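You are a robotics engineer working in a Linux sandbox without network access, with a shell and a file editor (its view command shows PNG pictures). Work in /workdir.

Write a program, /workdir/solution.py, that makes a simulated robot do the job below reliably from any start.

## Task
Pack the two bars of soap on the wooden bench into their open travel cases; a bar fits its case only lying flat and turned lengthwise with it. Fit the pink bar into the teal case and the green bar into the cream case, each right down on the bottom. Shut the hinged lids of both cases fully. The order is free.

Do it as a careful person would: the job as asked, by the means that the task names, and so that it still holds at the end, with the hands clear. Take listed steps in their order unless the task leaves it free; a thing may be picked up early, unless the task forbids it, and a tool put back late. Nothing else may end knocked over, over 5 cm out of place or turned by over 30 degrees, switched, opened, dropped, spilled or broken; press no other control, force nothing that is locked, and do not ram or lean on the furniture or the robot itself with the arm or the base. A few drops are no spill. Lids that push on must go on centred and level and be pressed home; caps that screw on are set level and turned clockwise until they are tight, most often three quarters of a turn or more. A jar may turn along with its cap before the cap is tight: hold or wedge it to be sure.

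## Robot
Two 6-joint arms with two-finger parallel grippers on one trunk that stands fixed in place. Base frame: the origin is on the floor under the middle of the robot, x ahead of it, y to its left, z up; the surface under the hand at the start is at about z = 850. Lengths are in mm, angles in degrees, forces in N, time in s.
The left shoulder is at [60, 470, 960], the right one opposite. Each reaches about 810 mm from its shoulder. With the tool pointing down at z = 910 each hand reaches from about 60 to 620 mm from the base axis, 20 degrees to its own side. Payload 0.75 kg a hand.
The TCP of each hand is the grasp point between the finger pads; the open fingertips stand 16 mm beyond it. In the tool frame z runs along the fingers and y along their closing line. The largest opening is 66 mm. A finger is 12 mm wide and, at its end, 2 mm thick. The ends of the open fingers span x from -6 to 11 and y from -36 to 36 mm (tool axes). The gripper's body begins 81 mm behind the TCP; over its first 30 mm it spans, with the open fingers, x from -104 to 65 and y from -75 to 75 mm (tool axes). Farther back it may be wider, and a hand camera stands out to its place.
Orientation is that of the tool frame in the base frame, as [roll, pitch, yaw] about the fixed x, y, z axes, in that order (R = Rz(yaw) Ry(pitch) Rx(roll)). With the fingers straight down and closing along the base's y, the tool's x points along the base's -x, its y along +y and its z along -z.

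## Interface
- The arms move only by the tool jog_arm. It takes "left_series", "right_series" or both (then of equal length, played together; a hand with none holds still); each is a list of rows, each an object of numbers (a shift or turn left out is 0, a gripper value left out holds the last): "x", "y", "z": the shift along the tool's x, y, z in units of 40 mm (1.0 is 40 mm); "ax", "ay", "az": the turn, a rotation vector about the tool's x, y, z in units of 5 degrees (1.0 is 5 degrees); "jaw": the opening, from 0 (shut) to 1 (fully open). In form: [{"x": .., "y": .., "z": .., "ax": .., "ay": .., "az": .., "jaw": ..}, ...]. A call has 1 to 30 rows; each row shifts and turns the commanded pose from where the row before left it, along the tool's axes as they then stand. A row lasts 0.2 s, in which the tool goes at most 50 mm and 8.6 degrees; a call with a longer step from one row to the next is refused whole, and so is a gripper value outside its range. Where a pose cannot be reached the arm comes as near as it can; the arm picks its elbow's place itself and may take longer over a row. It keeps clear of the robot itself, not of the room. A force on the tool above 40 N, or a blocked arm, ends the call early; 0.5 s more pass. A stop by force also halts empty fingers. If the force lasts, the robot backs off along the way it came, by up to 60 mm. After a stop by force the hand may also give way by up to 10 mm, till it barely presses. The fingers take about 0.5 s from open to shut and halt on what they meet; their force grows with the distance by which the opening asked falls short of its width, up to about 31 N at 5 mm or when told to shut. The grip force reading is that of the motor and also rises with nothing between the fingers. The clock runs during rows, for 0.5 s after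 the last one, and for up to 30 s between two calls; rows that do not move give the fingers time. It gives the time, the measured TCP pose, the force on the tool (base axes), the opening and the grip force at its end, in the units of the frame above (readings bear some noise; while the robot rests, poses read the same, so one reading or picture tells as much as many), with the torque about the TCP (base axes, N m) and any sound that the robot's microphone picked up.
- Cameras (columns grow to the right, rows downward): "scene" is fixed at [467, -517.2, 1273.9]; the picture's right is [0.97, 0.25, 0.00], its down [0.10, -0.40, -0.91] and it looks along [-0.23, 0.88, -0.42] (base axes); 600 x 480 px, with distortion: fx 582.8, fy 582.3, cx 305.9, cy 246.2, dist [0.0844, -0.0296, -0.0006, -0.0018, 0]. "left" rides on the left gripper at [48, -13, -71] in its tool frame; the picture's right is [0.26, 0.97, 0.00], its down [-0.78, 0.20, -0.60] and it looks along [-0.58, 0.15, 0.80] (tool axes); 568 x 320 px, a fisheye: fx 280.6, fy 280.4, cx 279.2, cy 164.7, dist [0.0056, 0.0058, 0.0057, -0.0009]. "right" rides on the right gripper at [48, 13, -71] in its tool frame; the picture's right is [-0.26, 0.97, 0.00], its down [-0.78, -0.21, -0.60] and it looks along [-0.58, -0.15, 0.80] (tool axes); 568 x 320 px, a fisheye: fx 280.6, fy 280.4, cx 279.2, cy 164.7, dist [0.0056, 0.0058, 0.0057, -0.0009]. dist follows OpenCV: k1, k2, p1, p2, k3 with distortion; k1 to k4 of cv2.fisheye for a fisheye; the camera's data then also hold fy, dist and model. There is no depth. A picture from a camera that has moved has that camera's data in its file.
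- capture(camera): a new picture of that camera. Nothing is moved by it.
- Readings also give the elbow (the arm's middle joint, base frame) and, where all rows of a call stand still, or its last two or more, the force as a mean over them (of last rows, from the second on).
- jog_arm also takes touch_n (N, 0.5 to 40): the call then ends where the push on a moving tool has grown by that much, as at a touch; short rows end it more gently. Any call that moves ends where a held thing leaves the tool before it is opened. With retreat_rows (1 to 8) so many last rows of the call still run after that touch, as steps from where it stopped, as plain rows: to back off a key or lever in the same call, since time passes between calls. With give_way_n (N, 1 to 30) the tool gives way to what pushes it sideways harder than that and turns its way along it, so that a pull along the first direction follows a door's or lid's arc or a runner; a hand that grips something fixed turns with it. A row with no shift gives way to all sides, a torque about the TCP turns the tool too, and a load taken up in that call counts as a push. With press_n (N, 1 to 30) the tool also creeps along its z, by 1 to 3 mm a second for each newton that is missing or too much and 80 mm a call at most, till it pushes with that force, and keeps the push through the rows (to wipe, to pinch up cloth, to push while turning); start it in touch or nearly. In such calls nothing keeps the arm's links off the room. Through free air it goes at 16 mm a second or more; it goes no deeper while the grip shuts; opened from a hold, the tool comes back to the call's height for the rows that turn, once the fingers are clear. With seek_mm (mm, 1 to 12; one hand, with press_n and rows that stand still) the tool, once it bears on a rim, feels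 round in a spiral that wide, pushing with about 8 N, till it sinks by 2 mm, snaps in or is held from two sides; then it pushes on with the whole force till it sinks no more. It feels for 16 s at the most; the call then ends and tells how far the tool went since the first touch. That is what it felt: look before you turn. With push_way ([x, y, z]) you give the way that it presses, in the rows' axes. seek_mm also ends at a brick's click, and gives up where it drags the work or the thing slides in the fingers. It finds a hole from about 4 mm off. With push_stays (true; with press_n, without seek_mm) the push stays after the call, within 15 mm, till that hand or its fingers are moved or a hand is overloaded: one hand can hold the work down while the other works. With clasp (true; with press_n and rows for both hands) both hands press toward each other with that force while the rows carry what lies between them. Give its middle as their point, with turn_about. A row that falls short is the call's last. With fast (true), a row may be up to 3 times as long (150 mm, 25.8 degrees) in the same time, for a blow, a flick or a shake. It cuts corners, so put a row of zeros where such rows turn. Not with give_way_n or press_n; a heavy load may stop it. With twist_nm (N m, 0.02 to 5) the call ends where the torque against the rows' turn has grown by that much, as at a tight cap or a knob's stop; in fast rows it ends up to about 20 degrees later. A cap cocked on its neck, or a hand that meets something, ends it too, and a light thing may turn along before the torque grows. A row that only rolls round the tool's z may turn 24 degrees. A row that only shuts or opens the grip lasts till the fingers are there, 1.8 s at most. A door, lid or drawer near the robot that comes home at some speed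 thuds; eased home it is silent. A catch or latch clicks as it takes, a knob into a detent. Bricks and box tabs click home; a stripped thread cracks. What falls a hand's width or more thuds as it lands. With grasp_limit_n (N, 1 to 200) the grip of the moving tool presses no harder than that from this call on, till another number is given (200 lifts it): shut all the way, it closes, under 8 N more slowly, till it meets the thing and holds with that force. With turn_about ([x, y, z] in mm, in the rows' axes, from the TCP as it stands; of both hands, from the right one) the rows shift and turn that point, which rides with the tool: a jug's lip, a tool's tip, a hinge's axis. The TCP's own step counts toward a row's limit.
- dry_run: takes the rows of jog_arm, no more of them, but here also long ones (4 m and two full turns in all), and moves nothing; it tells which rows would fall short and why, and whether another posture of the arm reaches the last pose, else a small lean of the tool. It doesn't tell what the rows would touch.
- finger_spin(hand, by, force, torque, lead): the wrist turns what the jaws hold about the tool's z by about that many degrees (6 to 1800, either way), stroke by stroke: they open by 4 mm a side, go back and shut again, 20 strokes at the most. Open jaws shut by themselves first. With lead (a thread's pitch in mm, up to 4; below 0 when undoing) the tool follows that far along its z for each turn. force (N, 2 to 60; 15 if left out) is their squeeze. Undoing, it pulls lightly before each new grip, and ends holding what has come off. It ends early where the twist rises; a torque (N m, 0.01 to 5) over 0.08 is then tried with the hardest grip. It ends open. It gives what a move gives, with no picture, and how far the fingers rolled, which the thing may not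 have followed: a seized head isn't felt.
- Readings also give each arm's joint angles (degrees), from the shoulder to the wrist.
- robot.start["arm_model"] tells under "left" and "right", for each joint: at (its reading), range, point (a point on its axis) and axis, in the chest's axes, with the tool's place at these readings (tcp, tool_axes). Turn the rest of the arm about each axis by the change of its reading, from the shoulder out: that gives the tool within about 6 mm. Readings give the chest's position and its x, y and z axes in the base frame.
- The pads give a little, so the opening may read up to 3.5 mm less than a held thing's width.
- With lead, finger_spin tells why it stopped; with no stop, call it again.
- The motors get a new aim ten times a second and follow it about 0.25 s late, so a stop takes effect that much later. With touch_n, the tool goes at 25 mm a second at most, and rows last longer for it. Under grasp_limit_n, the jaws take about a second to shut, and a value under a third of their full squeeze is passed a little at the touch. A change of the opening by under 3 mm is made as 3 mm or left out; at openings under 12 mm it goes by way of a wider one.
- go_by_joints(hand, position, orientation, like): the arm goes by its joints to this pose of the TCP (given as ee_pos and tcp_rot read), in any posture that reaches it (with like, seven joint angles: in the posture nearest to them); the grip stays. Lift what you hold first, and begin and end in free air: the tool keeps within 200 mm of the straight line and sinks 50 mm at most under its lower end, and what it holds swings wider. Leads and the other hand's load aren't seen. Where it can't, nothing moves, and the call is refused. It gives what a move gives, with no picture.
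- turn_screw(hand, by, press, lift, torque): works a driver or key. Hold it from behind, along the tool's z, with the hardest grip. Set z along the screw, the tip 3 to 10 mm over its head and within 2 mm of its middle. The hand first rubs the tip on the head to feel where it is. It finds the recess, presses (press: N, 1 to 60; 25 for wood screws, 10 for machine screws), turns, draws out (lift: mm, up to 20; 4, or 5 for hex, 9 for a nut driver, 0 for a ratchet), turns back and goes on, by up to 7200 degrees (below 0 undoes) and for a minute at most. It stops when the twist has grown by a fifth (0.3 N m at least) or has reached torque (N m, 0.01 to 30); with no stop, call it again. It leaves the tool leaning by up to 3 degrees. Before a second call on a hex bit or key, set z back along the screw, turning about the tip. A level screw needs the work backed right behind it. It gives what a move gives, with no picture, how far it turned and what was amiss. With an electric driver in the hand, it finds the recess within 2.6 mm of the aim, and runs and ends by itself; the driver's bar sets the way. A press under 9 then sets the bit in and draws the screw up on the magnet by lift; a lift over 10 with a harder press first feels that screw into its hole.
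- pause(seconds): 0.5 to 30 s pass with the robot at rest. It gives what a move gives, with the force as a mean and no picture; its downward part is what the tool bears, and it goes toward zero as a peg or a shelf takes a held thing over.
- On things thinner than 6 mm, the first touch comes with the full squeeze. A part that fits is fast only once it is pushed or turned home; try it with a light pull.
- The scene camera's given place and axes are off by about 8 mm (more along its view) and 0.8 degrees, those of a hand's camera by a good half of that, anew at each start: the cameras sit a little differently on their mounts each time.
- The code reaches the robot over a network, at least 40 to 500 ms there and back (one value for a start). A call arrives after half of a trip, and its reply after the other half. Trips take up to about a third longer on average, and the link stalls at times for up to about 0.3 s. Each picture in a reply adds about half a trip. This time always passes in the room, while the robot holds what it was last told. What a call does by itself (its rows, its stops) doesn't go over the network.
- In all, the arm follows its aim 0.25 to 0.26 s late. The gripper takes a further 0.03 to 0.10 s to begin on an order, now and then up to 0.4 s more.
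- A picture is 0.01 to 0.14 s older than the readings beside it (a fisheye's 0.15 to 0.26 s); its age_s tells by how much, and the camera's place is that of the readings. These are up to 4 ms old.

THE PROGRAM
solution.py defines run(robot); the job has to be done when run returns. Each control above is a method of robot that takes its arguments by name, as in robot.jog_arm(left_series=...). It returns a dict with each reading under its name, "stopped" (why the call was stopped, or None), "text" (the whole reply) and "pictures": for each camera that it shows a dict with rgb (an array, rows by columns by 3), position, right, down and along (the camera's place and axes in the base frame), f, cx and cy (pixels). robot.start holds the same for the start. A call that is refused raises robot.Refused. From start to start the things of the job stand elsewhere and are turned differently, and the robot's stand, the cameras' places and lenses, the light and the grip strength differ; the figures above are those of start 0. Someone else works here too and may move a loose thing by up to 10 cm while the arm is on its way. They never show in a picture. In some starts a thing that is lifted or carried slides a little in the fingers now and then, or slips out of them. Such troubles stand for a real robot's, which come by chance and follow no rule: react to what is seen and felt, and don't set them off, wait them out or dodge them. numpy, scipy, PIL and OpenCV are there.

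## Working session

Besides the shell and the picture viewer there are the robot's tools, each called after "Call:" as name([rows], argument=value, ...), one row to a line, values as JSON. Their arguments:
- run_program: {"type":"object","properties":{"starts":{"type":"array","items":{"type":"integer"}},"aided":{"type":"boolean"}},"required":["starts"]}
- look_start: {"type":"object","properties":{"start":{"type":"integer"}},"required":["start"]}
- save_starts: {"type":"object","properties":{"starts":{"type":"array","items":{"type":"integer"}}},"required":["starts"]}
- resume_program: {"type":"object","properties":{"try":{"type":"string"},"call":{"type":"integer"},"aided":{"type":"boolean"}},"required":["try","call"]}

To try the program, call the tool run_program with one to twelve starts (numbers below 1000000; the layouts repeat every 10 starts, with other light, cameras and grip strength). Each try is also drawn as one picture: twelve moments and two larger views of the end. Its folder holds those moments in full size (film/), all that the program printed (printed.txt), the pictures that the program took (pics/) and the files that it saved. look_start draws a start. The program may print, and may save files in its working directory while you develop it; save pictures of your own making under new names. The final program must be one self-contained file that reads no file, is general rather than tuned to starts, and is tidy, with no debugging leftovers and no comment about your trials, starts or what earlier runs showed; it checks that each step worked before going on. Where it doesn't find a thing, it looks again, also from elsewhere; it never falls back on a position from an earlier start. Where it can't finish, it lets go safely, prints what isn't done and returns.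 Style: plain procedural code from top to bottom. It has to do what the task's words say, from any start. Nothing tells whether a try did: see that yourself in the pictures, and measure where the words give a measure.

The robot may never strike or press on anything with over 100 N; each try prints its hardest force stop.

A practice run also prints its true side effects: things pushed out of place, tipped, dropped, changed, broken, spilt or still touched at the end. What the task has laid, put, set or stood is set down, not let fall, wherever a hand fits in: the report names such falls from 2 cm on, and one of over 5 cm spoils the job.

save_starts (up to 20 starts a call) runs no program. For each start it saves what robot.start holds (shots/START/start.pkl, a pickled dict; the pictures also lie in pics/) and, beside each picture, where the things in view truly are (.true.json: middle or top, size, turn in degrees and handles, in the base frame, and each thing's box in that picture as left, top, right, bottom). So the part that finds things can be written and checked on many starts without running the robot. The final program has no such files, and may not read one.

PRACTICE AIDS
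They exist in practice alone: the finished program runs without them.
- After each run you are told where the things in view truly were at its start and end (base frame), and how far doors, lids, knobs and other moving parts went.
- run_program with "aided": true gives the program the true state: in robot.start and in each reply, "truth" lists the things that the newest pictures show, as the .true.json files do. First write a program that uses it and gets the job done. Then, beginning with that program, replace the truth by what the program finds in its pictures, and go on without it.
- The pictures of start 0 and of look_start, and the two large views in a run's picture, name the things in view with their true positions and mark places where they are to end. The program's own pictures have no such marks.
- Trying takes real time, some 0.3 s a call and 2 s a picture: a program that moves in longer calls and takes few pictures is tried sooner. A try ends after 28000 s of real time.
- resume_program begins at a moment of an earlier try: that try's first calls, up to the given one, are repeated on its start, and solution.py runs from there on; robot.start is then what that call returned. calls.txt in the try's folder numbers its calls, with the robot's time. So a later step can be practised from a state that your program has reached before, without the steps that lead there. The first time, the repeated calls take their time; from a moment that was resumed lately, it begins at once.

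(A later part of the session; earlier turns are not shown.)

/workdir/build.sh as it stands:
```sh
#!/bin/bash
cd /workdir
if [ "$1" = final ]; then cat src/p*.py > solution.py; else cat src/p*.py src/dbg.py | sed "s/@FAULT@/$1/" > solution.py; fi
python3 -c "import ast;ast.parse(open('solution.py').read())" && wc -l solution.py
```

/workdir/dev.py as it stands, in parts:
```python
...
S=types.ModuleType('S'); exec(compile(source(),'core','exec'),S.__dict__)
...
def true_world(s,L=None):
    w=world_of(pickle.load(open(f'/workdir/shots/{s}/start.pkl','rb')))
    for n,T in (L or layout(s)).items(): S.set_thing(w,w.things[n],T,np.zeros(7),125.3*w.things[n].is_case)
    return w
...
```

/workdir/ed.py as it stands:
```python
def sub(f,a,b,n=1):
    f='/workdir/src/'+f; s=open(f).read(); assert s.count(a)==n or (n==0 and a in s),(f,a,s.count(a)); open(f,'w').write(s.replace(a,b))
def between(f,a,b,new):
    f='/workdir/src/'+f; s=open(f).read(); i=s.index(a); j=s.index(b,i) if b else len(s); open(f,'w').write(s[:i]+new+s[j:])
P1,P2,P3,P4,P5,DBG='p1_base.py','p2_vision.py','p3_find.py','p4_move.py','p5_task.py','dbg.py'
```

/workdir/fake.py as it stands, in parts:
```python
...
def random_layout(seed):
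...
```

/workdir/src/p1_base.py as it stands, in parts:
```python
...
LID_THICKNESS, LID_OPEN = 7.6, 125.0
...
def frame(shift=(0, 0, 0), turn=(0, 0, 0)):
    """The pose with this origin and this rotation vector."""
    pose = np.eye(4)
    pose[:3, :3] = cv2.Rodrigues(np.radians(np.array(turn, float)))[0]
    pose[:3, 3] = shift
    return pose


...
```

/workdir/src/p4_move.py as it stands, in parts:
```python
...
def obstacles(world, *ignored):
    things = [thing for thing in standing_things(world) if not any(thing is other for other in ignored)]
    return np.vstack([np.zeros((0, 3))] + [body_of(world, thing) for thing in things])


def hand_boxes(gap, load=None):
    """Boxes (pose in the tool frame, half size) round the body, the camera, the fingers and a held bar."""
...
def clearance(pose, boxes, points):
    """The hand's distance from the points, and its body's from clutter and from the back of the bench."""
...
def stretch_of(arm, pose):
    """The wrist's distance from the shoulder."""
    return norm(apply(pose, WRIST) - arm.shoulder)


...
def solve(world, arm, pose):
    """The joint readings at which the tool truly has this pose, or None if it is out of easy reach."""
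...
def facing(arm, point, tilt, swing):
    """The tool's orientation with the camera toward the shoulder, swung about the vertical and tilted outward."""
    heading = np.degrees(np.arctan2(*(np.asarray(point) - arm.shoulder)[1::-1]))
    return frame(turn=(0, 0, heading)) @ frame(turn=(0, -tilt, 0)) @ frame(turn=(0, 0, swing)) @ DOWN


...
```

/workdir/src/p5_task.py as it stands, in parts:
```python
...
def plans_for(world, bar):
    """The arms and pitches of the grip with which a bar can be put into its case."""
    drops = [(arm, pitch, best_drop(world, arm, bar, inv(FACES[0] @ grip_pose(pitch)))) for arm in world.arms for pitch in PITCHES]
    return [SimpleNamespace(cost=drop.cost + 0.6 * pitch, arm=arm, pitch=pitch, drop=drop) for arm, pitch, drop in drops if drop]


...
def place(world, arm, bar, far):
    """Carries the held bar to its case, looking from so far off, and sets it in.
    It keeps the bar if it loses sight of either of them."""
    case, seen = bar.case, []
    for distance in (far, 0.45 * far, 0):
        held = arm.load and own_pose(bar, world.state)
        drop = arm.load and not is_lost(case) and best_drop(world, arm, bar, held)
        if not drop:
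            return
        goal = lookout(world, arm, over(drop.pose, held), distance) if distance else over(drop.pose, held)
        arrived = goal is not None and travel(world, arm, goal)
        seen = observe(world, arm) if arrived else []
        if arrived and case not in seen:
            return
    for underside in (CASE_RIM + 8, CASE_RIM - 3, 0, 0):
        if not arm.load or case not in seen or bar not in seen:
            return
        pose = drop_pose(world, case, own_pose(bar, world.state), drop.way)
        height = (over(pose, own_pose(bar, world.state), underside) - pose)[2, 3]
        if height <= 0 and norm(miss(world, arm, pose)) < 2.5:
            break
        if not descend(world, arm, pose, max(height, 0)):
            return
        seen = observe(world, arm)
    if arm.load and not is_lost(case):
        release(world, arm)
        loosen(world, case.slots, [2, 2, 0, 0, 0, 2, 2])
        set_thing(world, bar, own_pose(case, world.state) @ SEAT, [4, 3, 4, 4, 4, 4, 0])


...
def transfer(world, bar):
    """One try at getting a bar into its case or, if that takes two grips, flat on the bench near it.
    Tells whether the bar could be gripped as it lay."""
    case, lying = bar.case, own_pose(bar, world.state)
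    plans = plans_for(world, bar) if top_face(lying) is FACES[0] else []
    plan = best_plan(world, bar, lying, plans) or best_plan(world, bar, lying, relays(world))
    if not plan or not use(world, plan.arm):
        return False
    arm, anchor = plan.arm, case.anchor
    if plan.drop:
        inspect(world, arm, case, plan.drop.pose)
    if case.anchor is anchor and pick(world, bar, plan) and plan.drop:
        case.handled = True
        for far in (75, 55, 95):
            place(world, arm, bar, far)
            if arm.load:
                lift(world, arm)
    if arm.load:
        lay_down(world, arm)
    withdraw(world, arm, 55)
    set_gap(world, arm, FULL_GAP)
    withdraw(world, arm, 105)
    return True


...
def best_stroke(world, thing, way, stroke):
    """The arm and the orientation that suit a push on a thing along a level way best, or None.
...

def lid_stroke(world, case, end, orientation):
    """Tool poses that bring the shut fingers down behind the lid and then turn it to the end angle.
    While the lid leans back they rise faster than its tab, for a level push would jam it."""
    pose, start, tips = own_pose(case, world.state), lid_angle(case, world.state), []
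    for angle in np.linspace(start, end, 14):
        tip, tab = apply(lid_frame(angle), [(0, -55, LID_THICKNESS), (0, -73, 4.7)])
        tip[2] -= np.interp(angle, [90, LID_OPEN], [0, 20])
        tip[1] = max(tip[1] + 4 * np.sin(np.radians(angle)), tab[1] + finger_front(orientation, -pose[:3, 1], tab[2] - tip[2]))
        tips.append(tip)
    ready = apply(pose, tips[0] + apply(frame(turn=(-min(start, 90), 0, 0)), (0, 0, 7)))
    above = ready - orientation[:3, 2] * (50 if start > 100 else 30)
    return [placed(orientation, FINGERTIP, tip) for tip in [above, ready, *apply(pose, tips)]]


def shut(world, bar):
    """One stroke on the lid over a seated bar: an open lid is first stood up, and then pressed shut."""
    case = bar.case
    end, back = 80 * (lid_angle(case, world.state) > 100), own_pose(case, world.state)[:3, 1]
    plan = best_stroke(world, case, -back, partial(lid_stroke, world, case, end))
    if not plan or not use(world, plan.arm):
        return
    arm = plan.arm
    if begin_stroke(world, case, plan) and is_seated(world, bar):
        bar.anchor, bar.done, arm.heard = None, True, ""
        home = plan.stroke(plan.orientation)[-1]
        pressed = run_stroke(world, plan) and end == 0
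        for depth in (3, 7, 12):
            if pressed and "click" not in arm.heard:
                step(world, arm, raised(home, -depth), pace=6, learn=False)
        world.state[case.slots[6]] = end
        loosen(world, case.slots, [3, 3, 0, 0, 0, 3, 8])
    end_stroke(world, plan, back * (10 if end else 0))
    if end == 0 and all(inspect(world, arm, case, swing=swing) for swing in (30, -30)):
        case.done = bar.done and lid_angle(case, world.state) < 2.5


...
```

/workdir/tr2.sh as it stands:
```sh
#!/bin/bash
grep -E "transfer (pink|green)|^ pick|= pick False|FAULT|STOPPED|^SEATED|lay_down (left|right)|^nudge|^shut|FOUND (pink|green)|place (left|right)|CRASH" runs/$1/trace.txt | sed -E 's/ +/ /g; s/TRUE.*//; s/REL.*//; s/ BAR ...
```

```bash
cd /workdir && python3 - <<'EOF'
from ed import *
sub(P5,"        if arrived and case not in seen:\n","        if arrived and case not in seen and distance < far:\n")
sub(P5,"for far in (75, 55, 95):","for far in (75, 55, 0):")
EOF
cat > a17.py <<'EOF'
from fake import *
from functools import partial
seed=int(sys.argv[1]); L=random_layout(seed); w=true_world(0,L)
for n in('pink bar','green bar'): w.things[n].anchor=None
w.state[w.things['teal case'].slots[6]]=0; case=w.things['cream case']; C=L['cream case']
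for arm in w.arms:
  for tilt in (20,30,40,50,60):
    o=[]
    for swing in(0,45,-45,90,-90):
        P=S.lid_stroke(w,case,80,S.facing(arm,C[:3,3],tilt,swing)); P=P[:2]+P[3::4]
        o.append('%.0f/%d/%.0f'%(max(S.stretch_of(arm,p) for p in P),sum(S.solve(w,arm,p) is None for p in P),min(S.clearance(p,S.hand_boxes(0),S.obstacles(w,case)) for p in P)))
    print(arm.hand,tilt,*o)
EOF
python3 a17.py 79; for s in 6 33; do python3 fake.py $s $((s+1)); done
```

```text
left 20 665/6/-13 660/6/-44 664/6/-24 664/6/-31 666/6/-46
left 30 637/4/0 633/4/-45 639/4/-26 638/4/-26 641/4/-48
left 40 615/2/9 615/2/-49 624/2/-37 621/2/-25 625/2/-59
left 50 605/1/1 619/2/-57 635/3/-75 628/2/-48 634/2/-71
left 60 624/4/-45 737/5/-143 786/5/-184 734/5/-165 751/5/-165
right 20 723/6/-13 719/6/-28 716/6/-44 723/6/-49 721/6/-31
right 30 693/6/0 690/6/-28 684/6/-45 695/6/-51 692/6/-26
right 40 668/6/9 669/6/-37 659/6/-49 674/6/-60 670/6/-25
right 50 653/5/-1 668/5/-67 650/5/-57 674/5/-71 666/5/-53
right 60 662/4/-42 769/6/-147 713/6/-77 758/6/-149 737/6/-165
ok 1 plain 1 high 0 of 1
ok 1 plain 1 high 0 of 1
```

```bash
cd /workdir && cat > a18.py <<'EOF'
from fake import *
from functools import partial
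def row(a):
    x,y=a; o=''
    for yaw in range(-180,180,20):
        C=S.frame((x,y,850),(0,0,yaw)); w=true_world(0,{'cream case':C}); case=w.things['cream case']; bar=w.things['green bar']
        ok=lambda along:S.best_stroke(w,case,-C[:3,1],lambda o:[S.frame(along*C[:3,0])@p for p in S.lid_stroke(w,case,80,o)]) is not None
        o+='D' if not S.plans_for(w,bar) else '.' if ok(0) else 'c' if ok(30) or ok(-30) else 'L'
    return '%d %4d %s'%(x,y,o)
if __name__=='__main__':
    from multiprocessing import Pool
    for r in Pool(2).imap(row,[(x,y) for x in(450,475,500,525) for y in(0,40,80,130)]): print(r)
EOF
time python3 a18.py
```

```text
450    0 ..................
450   40 ..................
450   80 ..................
450  130 ..................
475    0 ..................
475   40 ..................
475   80 ..................
475  130 ..................
500    0 ..................
500   40 ....c.............
500   80 ..................
500  130 ..................
525    0 ....cc............
525   40 ....L.............
525   80 ....c.............
525  130 ..................
real	1m7.804s
user	2m11.044s
sys	0m0.257s
```

```bash
cd /workdir && python3 - <<'EOF'
from ed import *
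sub(P5,"def lid_stroke(world, case, end, orientation):","def lid_stroke(world, case, end, along, orientation):")
sub(P5,"[(0, -55, LID_THICKNESS), (0, -73, 4.7)]","[(along, -55, LID_THICKNESS), (0, -73, 4.7)]")
sub(P5,'''    """One stroke on the lid over a seated bar: an open lid is first stood up, and then pressed shut."""
''','''    """One stroke on the lid over a seated bar: an open lid is first stood up, and then pressed shut.
    Where its middle is out of reach, the lid is pushed nearer to an end."""
''')
sub(P5,'''    plan = best_stroke(world, case, -back, partial(lid_stroke, world, case, end))
''','''    plans = (best_stroke(world, case, -back, partial(lid_stroke, world, case, end, along)) for along in (0, 28, -28))
    plan = next(filter(None, plans), None)
''')
open('src/dbg.py','a').write('''
if _FAULT=='corner':
    _lid_stroke=lid_stroke
    def lid_stroke(world,case,end,along,orientation): return _lid_stroke(world,case,end,28 if end else along,orientation)
''')
EOF
./build.sh corner
```

```text
1531 solution.py
```

Call:
run_program(starts=[60,65,66], aided=true)

```text
start 60: the program ran to its end; ended at 235 s after 133 calls; force stops 0; side effects: none; picture: runs/022_start60/film.png
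truly, at the start (base frame, mm): soap bar middle [371.0, 390.0, 863.0], turned -125.0 degrees; soap case top [422.0, 261.0, 854.0], turned -87.0 degrees; soap case lid middle [476.0, 264.0, 905.0], turned to 125.3 degrees (shut 0.0, open 130.0); soap bar middle [338.0, -53.0, 863.0], turned 29.0 degrees; soap case top [401.0, 53.0, 854.0], turned 32.0 degrees; soap case lid middle [372.0, 98.0, 905.0], turned to 125.3 degrees (shut 0.0, open 130.0); soap case middle [401.0, 53.0, 865.0], turned 32.0 degrees; soap case middle [422.0, 261.0, 865.0], turned -87.0 degrees; vitamin tablet middle [534.0, 262.0, 857.0], turned -90.0 degrees; rechargeable battery middle [531.0, 585.0, 861.0], turned 180.0 degrees; vitamin tablet middle [556.0, 262.0, 857.0], turned -90.0 degrees; vitamin tablet middle [534.0, 242.0, 857.0], turned -90.0 degrees; rechargeable battery middle [552.0, 585.0, 861.0], turned 180.0 degrees; tablet dish middle [545.0, 242.0, 857.0], turned -90.0 degrees; vitamin tablet middle [556.0, 242.0, 857.0], turned -90.0 degrees; cell dish middle [562.0, 585.0, 858.0], turned -90.0 degrees
truly, at the end (base frame, mm): soap case top [422.0, 261.0, 854.0], turned -86.0 degrees; soap case lid middle [422.0, 261.0, 884.0], turned to -0.0 degrees (shut 0.0, open 130.0); soap bar middle [400.0, 50.0, 867.0], turned 31.0 degrees; soap case top [401.0, 52.0, 854.0], turned 32.0 degrees; soap case lid middle [401.0, 51.0, 884.0], turned to 0.1 degrees (shut 0.0, open 130.0); soap case middle [422.0, 261.0, 865.0], turned -86.0 degrees; rinse cup middle [560.0, -410.0, 893.0], turned -90.0 degrees; nail brush middle [560.0, -300.0, 867.0], turned 5.0 degrees; vitamin tablet middle [534.0, 262.0, 857.0], turned -90.0 degrees; vitamin tablet middle [534.0, 242.0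, 857.0], turned -90.0 degrees; vitamin tablet middle [556.0, 262.0, 857.0], turned -90.0 degrees; tablet dish middle [545.0, 242.0, 857.0], turned -90.0 degrees; vitamin tablet middle [534.0, 222.0, 857.0], turned -90.0 degrees; vitamin tablet middle [556.0, 242.0, 857.0], turned -90.0 degrees; vitamin tablet middle [556.0, 222.0, 857.0], turned -90.0 degrees; sponge middle [560.0, -210.0, 866.0]
truly, parts that move: soap case lid turns from 0 (shut) to 130 (open) degrees: 125.3 at the start, -0 to 125.5 on the way, -0 at the end; soap case lid turns from 0 (shut) to 130 (open) degrees: 125.3 at the start, 125.3 to 125.3 on the way, 125.3 at the end; crusher lever turns from 0 (shut) to 85 (open) degrees: 85 at the start, 85 to 85 on the way, 85 at the end; yellow monday lid turns from 0 (shut) to 115 (open) degrees: -0 at the start, -0 to -0 on the way, -0 at the end; yellow tuesday lid turns from 0 (shut) to 115 (open) degrees: -0 at the start, -0 to -0 on the way, -0 at the end; yellow wednesday lid turns from 0 (shut) to 115 (open) degrees: -0 at the start, -0 to -0 on the way, -0 at the end; first aid drawer slides from 0 (shut) to 328 (open) mm: 0 at the start, 0 to 0 on the way, 0 at the end; yellow thursday lid turns from 0 (shut) to 115 (open) degrees: -0 at the start, -0 to -0 on the way, -0 at the end
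cpu 17 calls 133 clock 234.5

start 65: the program ran to its end; ended at 262 s after 130 calls; force stops 0; side effects: none; picture: runs/022_start65/film.png
truly, at the start (base frame, mm): soap bar middle [390.0, 311.0, 863.0], turned -154.0 degrees; soap case top [535.0, 209.0, 854.0], turned 7.0 degrees; soap case lid middle [528.0, 262.0, 905.0], turned to 125.3 degrees (shut 0.0, open 130.0); soap bar middle [450.0, -44.0, 863.0], turned 158.0 degrees; soap case top [481.0, 82.0, 854.0], turned -129.0 degrees; soap case lid middle [523.0, 49.0, 905.0], turned to 125.3 degrees (shut 0.0, open 130.0); soap case middle [481.0, 82.0, 865.0], turned -129.0 degrees; soap case middle [535.0, 209.0, 865.0], turned 7.0 degrees; vitamin tablet middle [584.0, 279.0, 857.0], turned -90.0 degrees; vitamin tablet middle [584.0, 319.0, 857.0], turned -90.0 degrees; tablet dish middle [595.0, 299.0, 857.0], turned -90.0 degrees; vitamin tablet middle [606.0, 319.0, 857.0], turned -90.0 degrees; crusher lever middle [705.0, -100.0, 968.0], turned to 85.0 degrees (shut 0.0, open 85.0); sponge middle [610.0, -260.0, 866.0]
truly, at the end (base frame, mm): soap bar middle [535.0, 207.0, 867.0], turned 8.0 degrees; soap case top [536.0, 208.0, 854.0], turned 7.0 degrees; soap case lid middle [536.0, 208.0, 884.0], turned to -0.0 degrees (shut 0.0, open 130.0); soap bar middle [477.0, 87.0, 867.0], turned 53.0 degrees; soap case top [478.0, 86.0, 854.0], turned -131.0 degrees; soap case lid middle [478.0, 86.0, 884.0], turned to -0.0 degrees (shut 0.0, open 130.0); rinse cup middle [610.0, -460.0, 893.0], turned -90.0 degrees; vitamin tablet middle [584.0, 319.0, 857.0], turned -90.0 degrees; nail brush middle [610.0, -350.0, 867.0], turned 5.0 degrees; vitamin tablet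 middle [584.0, 299.0, 857.0], turned -90.0 degrees; vitamin tablet middle [584.0, 279.0, 857.0], turned -90.0 degrees; vitamin tablet middle [606.0, 319.0, 857.0], turned -90.0 degrees; tablet dish middle [595.0, 299.0, 857.0], turned -90.0 degrees; soap case middle [536.0, 208.0, 865.0], turned 7.0 degrees; vitamin tablet middle [606.0, 299.0, 857.0], turned -90.0 degrees; vitamin tablet middle [606.0, 279.0, 857.0], turned -90.0 degrees
truly, parts that move: soap case lid turns from 0 (shut) to 130 (open) degrees: 125.3 at the start, 125.3 to 125.3 on the way, 125.3 at the end; soap case lid turns from 0 (shut) to 130 (open) degrees: 125.3 at the start, 125.3 to 127.1 on the way, 127.1 at the end; crusher lever turns from 0 (shut) to 85 (open) degrees: 85 at the start, 85 to 85 on the way, 85 at the end; yellow friday lid turns from 0 (shut) to 115 (open) degrees: -0 at the start, -0 to -0 on the way, -0 at the end; yellow saturday lid turns from 0 (shut) to 115 (open) degrees: -0 at the start, -0 to -0 on the way, -0 at the end; yellow thursday lid turns from 0 (shut) to 115 (open) degrees: -0 at the start, -0 to -0 on the way, -0 at the end; yellow sunday lid turns from 0 (shut) to 115 (open) degrees: -0 at the start, -0 to -0 on the way, -0 at the end; yellow wednesday lid turns from 0 (shut) to 115 (open) degrees: -0 at the start, -0 to -0 on the way, -0 at the end
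cpu 16 calls 130 clock 261.8

start 66: the program ran to its end; ended at 245 s after 133 calls; force stops 0; side effects: none; picture: runs/022_start66/film.png
truly, at the start (base frame, mm): soap bar middle [345.0, 292.0, 863.0], turned 134.0 degrees; soap case top [460.0, 42.0, 854.0], turned 87.0 degrees; soap case lid middle [406.0, 44.0, 905.0], turned to 125.3 degrees (shut 0.0, open 130.0); soap bar middle [313.0, -197.0, 863.0], turned 56.0 degrees; soap case lid middle [486.0, -101.0, 905.0], turned to 125.3 degrees (shut 0.0, open 130.0); soap case middle [433.0, -107.0, 865.0], turned -83.0 degrees; soap case middle [460.0, 42.0, 865.0], turned 87.0 degrees; sponge middle [560.0, -260.0, 866.0]; vitamin tablet middle [534.0, 99.0, 857.0], turned -90.0 degrees; vitamin tablet middle [534.0, 79.0, 857.0], turned -90.0 degrees; vitamin tablet middle [534.0, 59.0, 857.0], turned -90.0 degrees; tablet dish middle [545.0, 79.0, 857.0], turned -90.0 degrees; vitamin tablet middle [556.0, 99.0, 857.0], turned -90.0 degrees; vitamin tablet middle [556.0, 79.0, 857.0], turned -90.0 degrees; crusher lever middle [655.0, -100.0, 968.0], turned to 85.0 degrees (shut 0.0, open 85.0); vitamin tablet middle [556.0, 59.0, 857.0], turned -90.0 degrees
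truly, at the end (base frame, mm): soap bar middle [462.0, 44.0, 867.0], turned 81.0 degrees; soap case top [461.0, 43.0, 854.0], turned 80.0 degrees; soap case lid middle [462.0, 43.0, 884.0], turned to -0.0 degrees (shut 0.0, open 130.0); soap bar middle [431.0, -108.0, 867.0], turned 96.0 degrees; soap case top [432.0, -107.0, 854.0], turned -84.0 degrees; soap case lid middle [431.0, -107.0, 884.0], turned to 0.0 degrees (shut 0.0, open 130.0); rinse cup middle [560.0, -460.0, 893.0], turned -90.0 degrees; rechargeable battery middle [531.0, 535.0, 861.0], turned 180.0 degrees; nail brush middle [560.0, -350.0, 867.0], turned 5.0 degrees; rechargeable battery middle [552.0, 535.0, 861.0], turned 180.0 degrees; cell dish middle [562.0, 535.0, 858.0], turned -90.0 degrees; rechargeable battery middle [573.0, 535.0, 861.0], turned 180.0 degrees; rechargeable battery middle [594.0, 535.0, 861.0], turned 180.0 degrees; sponge middle [560.0, -260.0, 866.0]; measuring jug middle [571.0, 701.0, 913.0], turned -30.0 degrees; soap case middle [432.0, -107.0, 865.0], turned -84.0 degrees
truly, parts that move: soap case lid turns from 0 (shut) to 130 (open) degrees: 125.3 at the start, 125.3 to 125.3 on the way, 125.3 at the end; soap case lid turns from 0 (shut) to 130 (open) degrees: 125.3 at the start, 125.3 to 125.3 on the way, 125.3 at the end; crusher lever turns from 0 (shut) to 85 (open) degrees: 85 at the start, 85 to 85 on the way, 85 at the end; travel drawer slides from 0 (shut) to 328 (open) mm: 0 at the start, 0 to 0 on the way, 0 at the end; yellow tuesday lid turns from 0 (shut) to 115 (open) degrees: -0 at the start, -0 to -0 on the way, -0 at the end; yellow monday lid turns from 0 (shut) to 115 (open) degrees: -0 at the start, -0 to -0 on the way, -0 at the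 end; yellow thursday lid turns from 0 (shut) to 115 (open) degrees: -0 at the start, -0 to -0 on the way, -0 at the end; yellow wednesday lid turns from 0 (shut) to 115 (open) degrees: -0 at the start, -0 to -0 on the way, -0 at the end
cpu 17 calls 133 clock 245.2
```

```bash
cd /workdir && ./build.sh drop; rm -rf src_v5; cp -r src src_v5
```

```text
1531 solution.py
```

Call:
run_program(starts=[35,61,63,64,68,69], aided=true)

```text
start 35: the program ran to its end; ended at 292 s after 149 calls; force stops 0; side effects: none; picture: runs/023_start35/film.png
truly, at the start (base frame, mm): soap bar middle [390.0, 311.0, 863.0], turned -154.0 degrees; soap case top [535.0, 209.0, 854.0], turned 7.0 degrees; soap case lid middle [528.0, 262.0, 905.0], turned to 125.3 degrees (shut 0.0, open 130.0); soap bar middle [450.0, -44.0, 863.0], turned 157.0 degrees; soap case top [481.0, 82.0, 854.0], turned -129.0 degrees; soap case lid middle [523.0, 48.0, 905.0], turned to 125.3 degrees (shut 0.0, open 130.0); soap case middle [535.0, 209.0, 865.0], turned 7.0 degrees; vitamin tablet middle [584.0, 279.0, 857.0], turned -90.0 degrees; vitamin tablet middle [584.0, 299.0, 857.0], turned -90.0 degrees; vitamin tablet middle [584.0, 319.0, 857.0], turned -90.0 degrees; soap case middle [481.0, 82.0, 865.0], turned -129.0 degrees; tablet dish middle [595.0, 299.0, 857.0], turned -90.0 degrees; vitamin tablet middle [606.0, 279.0, 857.0], turned -90.0 degrees; vitamin tablet middle [606.0, 299.0, 857.0], turned -90.0 degrees; vitamin tablet middle [606.0, 319.0, 857.0], turned -90.0 degrees; yellow thursday lid middle [683.0, 269.0, 872.0], turned to -0.0 degrees (shut 0.0, open 115.0)
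truly, at the end (base frame, mm): soap bar middle [535.0, 206.0, 867.0], turned -173.0 degrees; soap case top [537.0, 208.0, 854.0], turned 9.0 degrees; soap case lid middle [537.0, 208.0, 884.0], turned to -0.0 degrees (shut 0.0, open 130.0); soap bar middle [488.0, 87.0, 867.0], turned 49.0 degrees; soap case top [485.0, 84.0, 854.0], turned -129.0 degrees; soap case lid middle [485.0, 84.0, 884.0], turned to -0.0 degrees (shut 0.0, open 130.0); rechargeable battery middle [581.0, 535.0, 861.0], turned 180.0 degrees; rinse cup middle [610.0, -460.0, 893.0], turned -90.0 degrees; vitamin tablet middle [584.0, 319.0, 857.0], turned -90.0 degrees; rechargeable battery middle [602.0, 535.0, 861.0], turned 180.0 degrees; nail brush middle [610.0, -350.0, 867.0], turned 5.0 degrees; vitamin tablet middle [584.0, 299.0, 857.0], turned -90.0 degrees; cell dish middle [612.0, 535.0, 858.0], turned -90.0 degrees; vitamin tablet middle [584.0, 279.0, 857.0], turned -90.0 degrees; vitamin tablet middle [606.0, 319.0, 857.0], turned -90.0 degrees; tablet dish middle [595.0, 299.0, 857.0], turned -90.0 degrees
truly, parts that move: soap case lid turns from 0 (shut) to 130 (open) degrees: 125.3 at the start, 125.3 to 125.3 on the way, 125.3 at the end; soap case lid turns from 0 (shut) to 130 (open) degrees: 125.3 at the start, 125.3 to 125.3 on the way, 125.3 at the end; yellow thursday lid turns from 0 (shut) to 115 (open) degrees: -0 at the start, -0 to -0 on the way, -0 at the end; yellow friday lid turns from 0 (shut) to 115 (open) degrees: -0 at the start, -0 to -0 on the way, -0 at the end; first aid drawer slides from 0 (shut) to 328 (open) mm: 0 at the start, 0 to 0 on the way, 0 at the end; yellow sunday lid turns from 0 (shut) to 115 (open) degrees: -0 at the start, -0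 to -0 on the way, -0 at the end; soap case lid turns from 0 (shut) to 130 (open) degrees: 125.3 at the start, 125.3 to 125.3 on the way, 125.3 at the end; yellow saturday lid turns from 0 (shut) to 115 (open) degrees: -0 at the start, -0 to -0 on the way, -0 at the end
cpu 22 calls 149 clock 291.7

start 61: the program ran to its end; ended at 468 s after 235 calls; force stops 0; side effects: none; picture: runs/023_start61/film.png
truly, at the start (base frame, mm): soap bar middle [308.0, 454.0, 863.0], turned -143.0 degrees; soap case top [449.0, 254.0, 854.0], turned 109.0 degrees; soap case lid middle [398.0, 237.0, 905.0], turned to 125.3 degrees (shut 0.0, open 130.0); soap bar middle [274.0, -66.0, 863.0], turned -11.0 degrees; soap case top [494.0, 17.0, 854.0], turned 18.0 degrees; soap case lid middle [477.0, 68.0, 905.0], turned to 125.3 degrees (shut 0.0, open 130.0); soap case middle [449.0, 254.0, 865.0], turned 109.0 degrees; soap case middle [494.0, 17.0, 865.0], turned 18.0 degrees; vitamin tablet middle [534.0, 253.0, 857.0], turned -90.0 degrees; vitamin tablet middle [534.0, 233.0, 857.0], turned -90.0 degrees; vitamin tablet middle [556.0, 253.0, 857.0], turned -90.0 degrees; vitamin tablet middle [534.0, 213.0, 857.0], turned -90.0 degrees; tablet dish middle [545.0, 233.0, 857.0], turned -90.0 degrees; vitamin tablet middle [556.0, 233.0, 857.0], turned -90.0 degrees; vitamin tablet middle [556.0, 213.0, 857.0], turned -90.0 degrees; yellow monday lid middle [633.0, 293.0, 872.0], turned to -0.0 degrees (shut 0.0, open 115.0)
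truly, at the end (base frame, mm): soap case lid middle [413.0, 243.0, 884.0], turned to -0.0 degrees (shut 0.0, open 130.0); soap case top [486.0, 34.0, 854.0], turned 10.0 degrees; soap case lid middle [486.0, 34.0, 884.0], turned to -0.0 degrees (shut 0.0, open 130.0); soap case middle [413.0, 243.0, 865.0], turned 101.0 degrees; rinse cup middle [560.0, -410.0, 893.0], turned -90.0 degrees; rechargeable battery middle [531.0, 585.0, 861.0], turned 180.0 degrees; rechargeable battery middle [552.0, 585.0, 861.0], turned 180.0 degrees; cell dish middle [562.0, 585.0, 858.0], turned -90.0 degrees; nail brush middle [560.0, -300.0, 867.0], turned 5.0 degrees; vitamin tablet middle [535.0, 253.0, 857.0], turned -91.0 degrees; rechargeable battery middle [573.0, 585.0, 861.0], turned 180.0 degrees; vitamin tablet middle [535.0, 233.0, 857.0], turned -91.0 degrees; vitamin tablet middle [557.0, 253.0, 857.0], turned -91.0 degrees; rechargeable battery middle [594.0, 585.0, 861.0], turned 180.0 degrees; tablet dish middle [546.0, 233.0, 857.0], turned -91.0 degrees; vitamin tablet middle [535.0, 213.0, 857.0], turned -91.0 degrees
truly, parts that move: soap case lid turns from 0 (shut) to 130 (open) degrees: 125.3 at the start, 125.3 to 125.3 on the way, 125.3 at the end; soap case lid turns from 0 (shut) to 130 (open) degrees: 125.3 at the start, 125.3 to 125.3 on the way, 125.3 at the end; yellow monday lid turns from 0 (shut) to 115 (open) degrees: -0 at the start, -0 to -0 on the way, -0 at the end; crusher lever turns from 0 (shut) to 85 (open) degrees: 85 at the start, 85 to 85 on the way, 85 at the end; yellow tuesday lid turns from 0 (shut) to 115 (open) degrees: -0 at the start, -0 to -0 on the way, -0 at the end; soap case lid turns from 0 (shut) to 130 (open) degrees: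 125.3 at the start, 125.3 to 125.3 on the way, 125.3 at the end; yellow wednesday lid turns from 0 (shut) to 115 (open) degrees: -0 at the start, -0 to -0 on the way, -0 at the end; soap case lid turns from 0 (shut) to 130 (open) degrees: 125.4 at the start, -0 to 125.4 on the way, -0 at the end
cpu 36 calls 235 clock 467.9

start 63: the program ran to its end; ended at 325 s after 183 calls; force stops 0; side effects: none; picture: runs/023_start63/film.png
truly, at the start (base frame, mm): soap bar middle [412.0, 328.0, 863.0], turned 24.0 degrees; soap case top [462.0, 124.0, 854.0], turned -50.0 degrees; soap case lid middle [503.0, 159.0, 905.0], turned to 125.3 degrees (shut 0.0, open 130.0); soap bar middle [303.0, -192.0, 863.0], turned -97.0 degrees; soap case top [438.0, -16.0, 854.0], turned 43.0 degrees; soap case lid middle [401.0, 23.0, 905.0], turned to 125.3 degrees (shut 0.0, open 130.0); soap case middle [438.0, -16.0, 865.0], turned 43.0 degrees; soap case middle [462.0, 124.0, 865.0], turned -50.0 degrees; sponge middle [560.0, -210.0, 866.0]; crusher lever middle [655.0, -50.0, 968.0], turned to 85.0 degrees (shut 0.0, open 85.0); vitamin tablet middle [569.0, 180.0, 857.0], turned -90.0 degrees; vitamin tablet middle [569.0, 200.0, 857.0], turned -90.0 degrees; nail brush middle [560.0, -300.0, 867.0], turned 5.0 degrees; tablet dish middle [580.0, 180.0, 857.0], turned -90.0 degrees; vitamin tablet middle [591.0, 160.0, 857.0], turned -90.0 degrees; vitamin tablet middle [591.0, 180.0, 857.0], turned -90.0 degrees
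truly, at the end (base frame, mm): soap case top [464.0, 126.0, 854.0], turned -52.0 degrees; soap case lid middle [464.0, 126.0, 884.0], turned to -0.0 degrees (shut 0.0, open 130.0); soap bar middle [431.0, -11.0, 867.0], turned -137.0 degrees; soap case lid middle [433.0, -12.0, 884.0], turned to -0.0 degrees (shut 0.0, open 130.0); rinse cup middle [560.0, -410.0, 893.0], turned -90.0 degrees; rechargeable battery middle [531.0, 585.0, 861.0], turned 180.0 degrees; rechargeable battery middle [552.0, 585.0, 861.0], turned 180.0 degrees; nail brush middle [560.0, -300.0, 867.0], turned 5.0 degrees; cell dish middle [562.0, 585.0, 858.0], turned -90.0 degrees; rechargeable battery middle [573.0, 585.0, 861.0], turned 180.0 degrees; rechargeable battery middle [594.0, 585.0, 861.0], turned 180.0 degrees; sponge middle [560.0, -210.0, 866.0]; soap case middle [464.0, 126.0, 865.0], turned -52.0 degrees; vitamin tablet middle [569.0, 200.0, 857.0], turned -90.0 degrees; vitamin tablet middle [569.0, 180.0, 857.0], turned -90.0 degrees
truly, parts that move: soap case lid turns from 0 (shut) to 130 (open) degrees: 125.3 at the start, 125.3 to 125.3 on the way, 125.3 at the end; soap case lid turns from 0 (shut) to 130 (open) degrees: 125.3 at the start, 125.3 to 125.3 on the way, 125.3 at the end; crusher lever turns from 0 (shut) to 85 (open) degrees: 85 at the start, 85 to 85 on the way, 85 at the end; yellow thursday lid turns from 0 (shut) to 115 (open) degrees: -0 at the start, -0 to -0 on the way, -0 at the end; yellow wednesday lid turns from 0 (shut) to 115 (open) degrees: -0 at the start, -0 to -0 on the way, -0 at the end; first aid drawer slides from 0 (shut) to 328 (open) mm: 0 at the start, 0 to 0 on the way, 0 at the end; yellow monday lid turns from 0 (shut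) to 115 (open) degrees: -0 at the start, -0 to -0 on the way, -0 at the end; yellow tuesday lid turns from 0 (shut) to 115 (open) degrees: -0 at the start, -0 to -0 on the way, -0 at the end
cpu 28 calls 183 clock 324.4

start 64: the program ran to its end; ended at 429 s after 255 calls; force stops 0; side effects: none; picture: runs/023_start64/film.png
truly, at the start (base frame, mm): soap bar middle [346.0, 415.0, 863.0], turned 139.0 degrees; soap case top [405.0, 205.0, 854.0], turned 122.0 degrees; soap case lid middle [359.0, 176.0, 905.0], turned to 125.3 degrees (shut 0.0, open 130.0); soap bar middle [316.0, -129.0, 863.0], turned 87.0 degrees; soap case top [391.0, 5.0, 854.0], turned 179.0 degrees; soap case lid middle [390.0, -49.0, 905.0], turned to 125.3 degrees (shut 0.0, open 130.0); soap case middle [391.0, 5.0, 865.0], turned 179.0 degrees; soap case middle [405.0, 205.0, 865.0], turned 122.0 degrees; vitamin tablet middle [534.0, 202.0, 857.0], turned -90.0 degrees; vitamin tablet middle [534.0, 182.0, 857.0], turned -90.0 degrees; vitamin tablet middle [534.0, 162.0, 857.0], turned -90.0 degrees; tablet dish middle [545.0, 182.0, 857.0], turned -90.0 degrees; vitamin tablet middle [556.0, 202.0, 857.0], turned -90.0 degrees; vitamin tablet middle [556.0, 182.0, 857.0], turned -90.0 degrees; vitamin tablet middle [556.0, 162.0, 857.0], turned -90.0 degrees; yellow monday lid middle [633.0, 242.0, 872.0], turned to -0.0 degrees (shut 0.0, open 115.0)
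truly, at the end (base frame, mm): soap case top [405.0, 205.0, 854.0], turned 122.0 degrees; soap case lid middle [405.0, 205.0, 884.0], turned to -0.0 degrees (shut 0.0, open 130.0); soap bar middle [391.0, 5.0, 867.0], turned -1.0 degrees; soap case top [392.0, 5.0, 854.0], turned 179.0 degrees; soap case lid middle [392.0, 5.0, 884.0], turned to -0.0 degrees (shut 0.0, open 130.0); rinse cup middle [560.0, -460.0, 893.0], turned -90.0 degrees; rechargeable battery middle [531.0, 535.0, 861.0], turned 180.0 degrees; nail brush middle [560.0, -350.0, 867.0], turned 5.0 degrees; soap case middle [405.0, 205.0, 865.0], turned 122.0 degrees; cell dish middle [562.0, 535.0, 858.0], turned -90.0 degrees; sponge middle [560.0, -260.0, 866.0]; vitamin tablet middle [534.0, 202.0, 857.0], turned -90.0 degrees; vitamin tablet middle [534.0, 182.0, 857.0], turned -90.0 degrees; vitamin tablet middle [556.0, 202.0, 857.0], turned -90.0 degrees; tablet dish middle [545.0, 182.0, 857.0], turned -90.0 degrees
truly, parts that move: soap case lid turns from 0 (shut) to 130 (open) degrees: 125.3 at the start, -0 to 126 on the way, -0 at the end; soap case lid turns from 0 (shut) to 130 (open) degrees: 125.3 at the start, 125.3 to 125.3 on the way, 125.3 at the end; yellow monday lid turns from 0 (shut) to 115 (open) degrees: -0 at the start, -0 to -0 on the way, -0 at the end; crusher lever turns from 0 (shut) to 85 (open) degrees: 85 at the start, 85 to 85 on the way, 85 at the end; yellow tuesday lid turns from 0 (shut) to 115 (open) degrees: -0 at the start, -0 to -0 on the way, -0 at the end; yellow thursday lid turns from 0 (shut) to 115 (open) degrees: -0 at the start, -0 to -0 on the way, -0 at the end; yellow wednesday lid turns from 0 (shut) to 115 (open) degrees: -0 at the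 start, -0 to -0 on the way, -0 at the end; yellow sunday lid turns from 0 (shut) to 115 (open) degrees: -0 at the start, -0 to -0 on the way, -0 at the end
STOPPED #69 stopped in row 6 (left hand): the held thing left the tool; the commanded pose is now the measured one
cpu 39 calls 255 clock 428.7

start 68: the program ran to its end; ended at 395 s after 185 calls; force stops 0; side effects: none; picture: runs/023_start68/film.png
truly, at the start (base frame, mm): soap bar middle [316.0, 199.0, 863.0], turned 12.0 degrees; soap case top [414.0, 97.0, 854.0], turned 68.0 degrees; soap case lid middle [364.0, 117.0, 905.0], turned to 125.3 degrees (shut 0.0, open 130.0); soap bar middle [319.0, -208.0, 863.0], turned 93.0 degrees; soap case top [436.0, -44.0, 854.0], turned 147.0 degrees; soap case lid middle [407.0, -89.0, 905.0], turned to 125.3 degrees (shut 0.0, open 130.0); soap case middle [414.0, 97.0, 865.0], turned 68.0 degrees; soap case middle [436.0, -44.0, 865.0], turned 147.0 degrees; vitamin tablet middle [534.0, 119.0, 857.0], turned -90.0 degrees; vitamin tablet middle [534.0, 99.0, 857.0], turned -90.0 degrees; vitamin tablet middle [534.0, 79.0, 857.0], turned -90.0 degrees; tablet dish middle [545.0, 99.0, 857.0], turned -90.0 degrees; vitamin tablet middle [556.0, 119.0, 857.0], turned -90.0 degrees; vitamin tablet middle [556.0, 99.0, 857.0], turned -90.0 degrees; vitamin tablet middle [556.0, 79.0, 857.0], turned -90.0 degrees; yellow monday lid middle [633.0, 159.0, 872.0], turned to -0.0 degrees (shut 0.0, open 115.0)
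truly, at the end (base frame, mm): soap bar middle [404.0, 96.0, 867.0], turned -112.0 degrees; soap case top [410.0, 98.0, 854.0], turned 68.0 degrees; soap case lid middle [410.0, 98.0, 884.0], turned to -0.0 degrees (shut 0.0, open 130.0); soap case top [436.0, -44.0, 854.0], turned 147.0 degrees; soap case lid middle [437.0, -44.0, 884.0], turned to -0.0 degrees (shut 0.0, open 130.0); rinse cup middle [560.0, -460.0, 893.0], turned -90.0 degrees; nail brush middle [560.0, -350.0, 867.0], turned 5.0 degrees; sponge middle [560.0, -260.0, 866.0]; soap case middle [410.0, 98.0, 865.0], turned 68.0 degrees
truly, parts that move: soap case lid turns from 0 (shut) to 130 (open) degrees: 125.3 at the start, 125.3 to 125.3 on the way, 125.3 at the end; soap case lid turns from 0 (shut) to 130 (open) degrees: 125.3 at the start, -0 to 125.6 on the way, -0 at the end; yellow monday lid turns from 0 (shut) to 115 (open) degrees: -0 at the start, -0 to -0 on the way, -0 at the end; crusher lever turns from 0 (shut) to 85 (open) degrees: 85 at the start, 85 to 85 on the way, 85 at the end; travel drawer slides from 0 (shut) to 328 (open) mm: 0 at the start, 0 to 0 on the way, 0 at the end; yellow tuesday lid turns from 0 (shut) to 115 (open) degrees: -0 at the start, -0 to -0 on the way, -0 at the end; first aid drawer slides from 0 (shut) to 328 (open) mm: 0 at the start, 0 to 0 on the way, 0 at the end; soap case lid turns from 0 (shut) to 130 (open) degrees: 126.2 at the start, -0 to 126.2 on the way, -0 at the end
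cpu 52 calls 185 clock 394.9

start 69: the program ran to its end; ended at 358 s after 212 calls; force stops 0; side effects: none; picture: runs/023_start69/film.png
truly, at the start (base frame, mm): soap bar middle [269.0, 244.0, 863.0], turned -8.0 degrees; soap case top [410.0, 27.0, 854.0], turned 3.0 degrees; soap case lid middle [407.0, 81.0, 905.0], turned to 125.3 degrees (shut 0.0, open 130.0); soap bar middle [254.0, -260.0, 863.0], turned -78.0 degrees; soap case top [351.0, -136.0, 854.0], turned 99.0 degrees; soap case lid middle [298.0, -145.0, 905.0], turned to 125.3 degrees (shut 0.0, open 130.0); soap case middle [410.0, 27.0, 865.0], turned 3.0 degrees; soap case middle [351.0, -136.0, 865.0], turned 99.0 degrees; vitamin tablet middle [417.0, 130.0, 857.0], turned -90.0 degrees; vitamin tablet middle [417.0, 150.0, 857.0], turned -90.0 degrees; tablet dish middle [428.0, 130.0, 857.0], turned -90.0 degrees; vitamin tablet middle [439.0, 130.0, 857.0], turned -90.0 degrees; vitamin tablet middle [439.0, 150.0, 857.0], turned -90.0 degrees; yellow friday lid middle [516.0, 70.0, 872.0], turned to -0.0 degrees (shut 0.0, open 115.0); yellow saturday lid middle [516.0, 40.0, 872.0], turned to -0.0 degrees (shut 0.0, open 115.0); yellow thursday lid middle [516.0, 100.0, 872.0], turned to -0.0 degrees (shut 0.0, open 115.0)
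truly, at the end (base frame, mm): soap case top [410.0, 29.0, 854.0], turned 3.0 degrees; soap case lid middle [410.0, 28.0, 884.0], turned to -0.0 degrees (shut 0.0, open 130.0); soap bar middle [350.0, -137.0, 867.0], turned -80.0 degrees; soap case top [351.0, -136.0, 854.0], turned 99.0 degrees; soap case lid middle [352.0, -136.0, 884.0], turned to -0.0 degrees (shut 0.0, open 130.0); rinse cup middle [560.0, -460.0, 893.0], turned -90.0 degrees; rechargeable battery middle [531.0, 535.0, 861.0], turned 180.0 degrees; nail brush middle [560.0, -350.0, 867.0], turned 5.0 degrees; rechargeable battery middle [552.0, 535.0, 861.0], turned 180.0 degrees; cell dish middle [562.0, 535.0, 858.0], turned -90.0 degrees; rechargeable battery middle [573.0, 535.0, 861.0], turned 180.0 degrees; soap case middle [351.0, -136.0, 865.0], turned 99.0 degrees; sponge middle [560.0, -260.0, 866.0]; rechargeable battery middle [594.0, 535.0, 861.0], turned 180.0 degrees; vitamin tablet middle [417.0, 150.0, 857.0], turned -90.0 degrees; vitamin tablet middle [439.0, 150.0, 857.0], turned -90.0 degrees
truly, parts that move: soap case lid turns from 0 (shut) to 130 (open) degrees: 125.3 at the start, 125.3 to 125.3 on the way, 125.3 at the end; soap case lid turns from 0 (shut) to 130 (open) degrees: 125.3 at the start, 80.6 to 126.1 on the way, 80.6 at the end; yellow friday lid turns from 0 (shut) to 115 (open) degrees: -0 at the start, -0 to -0 on the way, -0 at the end; yellow saturday lid turns from 0 (shut) to 115 (open) degrees: -0 at the start, -0 to -0 on the way, -0 at the end; yellow thursday lid turns from 0 (shut) to 115 (open) degrees: -0 at the start, -0 to -0 on the way, -0 at the end; yellow sunday lid turns from 0 (shut) to 115 (open) degrees: -0 at the start, -0 to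 -0 on the way, -0 at the end; yellow monday lid turns from 0 (shut) to 115 (open) degrees: -0 at the start, -0 to -0 on the way, -0 at the end; yellow tuesday lid turns from 0 (shut) to 115 (open) degrees: -0 at the start, -0 to -0 on the way, -0 at the end
STOPPED #26 stopped in row 8 (left hand): the held thing left the tool; the commanded pose is now the measured one
STOPPED #138 stopped in row 13 (right hand): the held thing left the tool; the commanded pose is now the measured one
cpu 32 calls 212 clock 357.9
```

```bash
cd /workdir && ls && cat build.sh && wc -l src/*.py && ./tr2.sh 023_start61 2>&1 | head -120
```

```text
a1.py
a10.py
a11.py
a12.py
a13.py
a14.py
a15.py
a16.py
a17.py
a18.py
a2.py
a3.py
a4.py
a5.py
a6.py
a7.py
a8.py
a9.py
build.sh
dev.py
e1.py
e10.py
e2.py
e3.py
e4.py
e5.py
e6.py
e7.py
e8.py
e9.py
ed.py
fake.py
fing.pkl
fit0.py
fits0.pkl
fk2.py
fk3.py
fk4.py
kin.py
mo.py
mont.py
pics
rows.pkl
rp.py
runs
shots
show_truth.py
solution.py
src
src_v1
src_v2
src_v3
src_v4
src_v5
st1.py
st2.py
start0
t1.py
t2.out
t2.py
t3.py
t4.py
t5.py
top.py
tr.sh
tr2.sh
v1.py
var1.py
#!/bin/bash
cd /workdir
if [ "$1" = final ]; then cat src/p*.py > solution.py; else cat src/p*.py src/dbg.py | sed "s/@FAULT@/$1/" > solution.py; fi
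python3 -c "import ast;ast.parse(open('solution.py').read())" && wc -l solution.py
  130 src/dbg.py
  256 src/p1_base.py
  205 src/p2_vision.py
  197 src/p3_find.py
  342 src/p4_move.py
  401 src/p5_task.py
 1531 total
 obs0 FOUND green [248.4 -66.8 863. ]y-5 [0. 0.] 
 obs3 FOUND pink [303.4 462.2 863. ]y37 [0. 0.]  
transfer pink bar
 pick left pink bar [3.5 0. 14.7]y180 pitch 0 gap 66 drop True
 FAULT drop [7.9 -43. 0. ] (0, 0, -10.012443759115527)
 place left pink bar 75
 place left pink bar 55
 place left pink bar 0
 obs11 FOUND pink [483.3 290.8 863.7]y97 [2.4 -0.8] 
SEATED False [29.2 -74.8 13.4] [1.3 -0.7 -4. ]
transfer pink bar
 pick left pink bar [30.9 -0. 16.8]y-0 pitch 25 gap 66 drop True
 place left pink bar 75
 place left pink bar 55
 place left pink bar 0
SEATED True [-1.2 1.1 18.4] [0. -0.5 0.1]
shut pink bar
shut pink bar
transfer green bar
 pick right green bar [-5.3 0. 16.8]y180 pitch 30 gap 66 drop True
 obs36 FOUND green [350.6 -122.8 863. ]y-9 [0. 0.] 
 = pick False
transfer green bar
 pick right green bar [-5.3 0. 16.8]y180 pitch 30 gap 66 drop True
 FAULT drop [3.6 -35.9 0. ] (0, 0, 7.571597599857523)
 place right green bar 75
 place right green bar 55
 place right green bar 0
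 obs47 FOUND green [495.5 -40. 869.7]y-168 [1.3 -8.5] 
SEATED False [-5.5 -75.8 19.9] [1.9 -9.5 -1.9]
transfer green bar
 pick right green bar [-11.1 -0. 22.8]y-0 pitch 25 gap 66 drop True
 place right green bar 75
 place right green bar 55
 place right green bar 0
 lay_down right
 obs59 FOUND green [444. -120.4 860.3]y179 [0.9 -2. ] 
SEATED False [-72. -147.6 12. ] [0.1 -0.3 10.4]
transfer green bar
 pick right green bar [5.3 -0. 16.8]y-0 pitch 30 gap 66 drop True
 place right green bar 75
 place right green bar 55
 place right green bar 0
SEATED True [0.9 -0.5 16.9] [0. -0.8 0. ]
shut green bar
shut green bar
```

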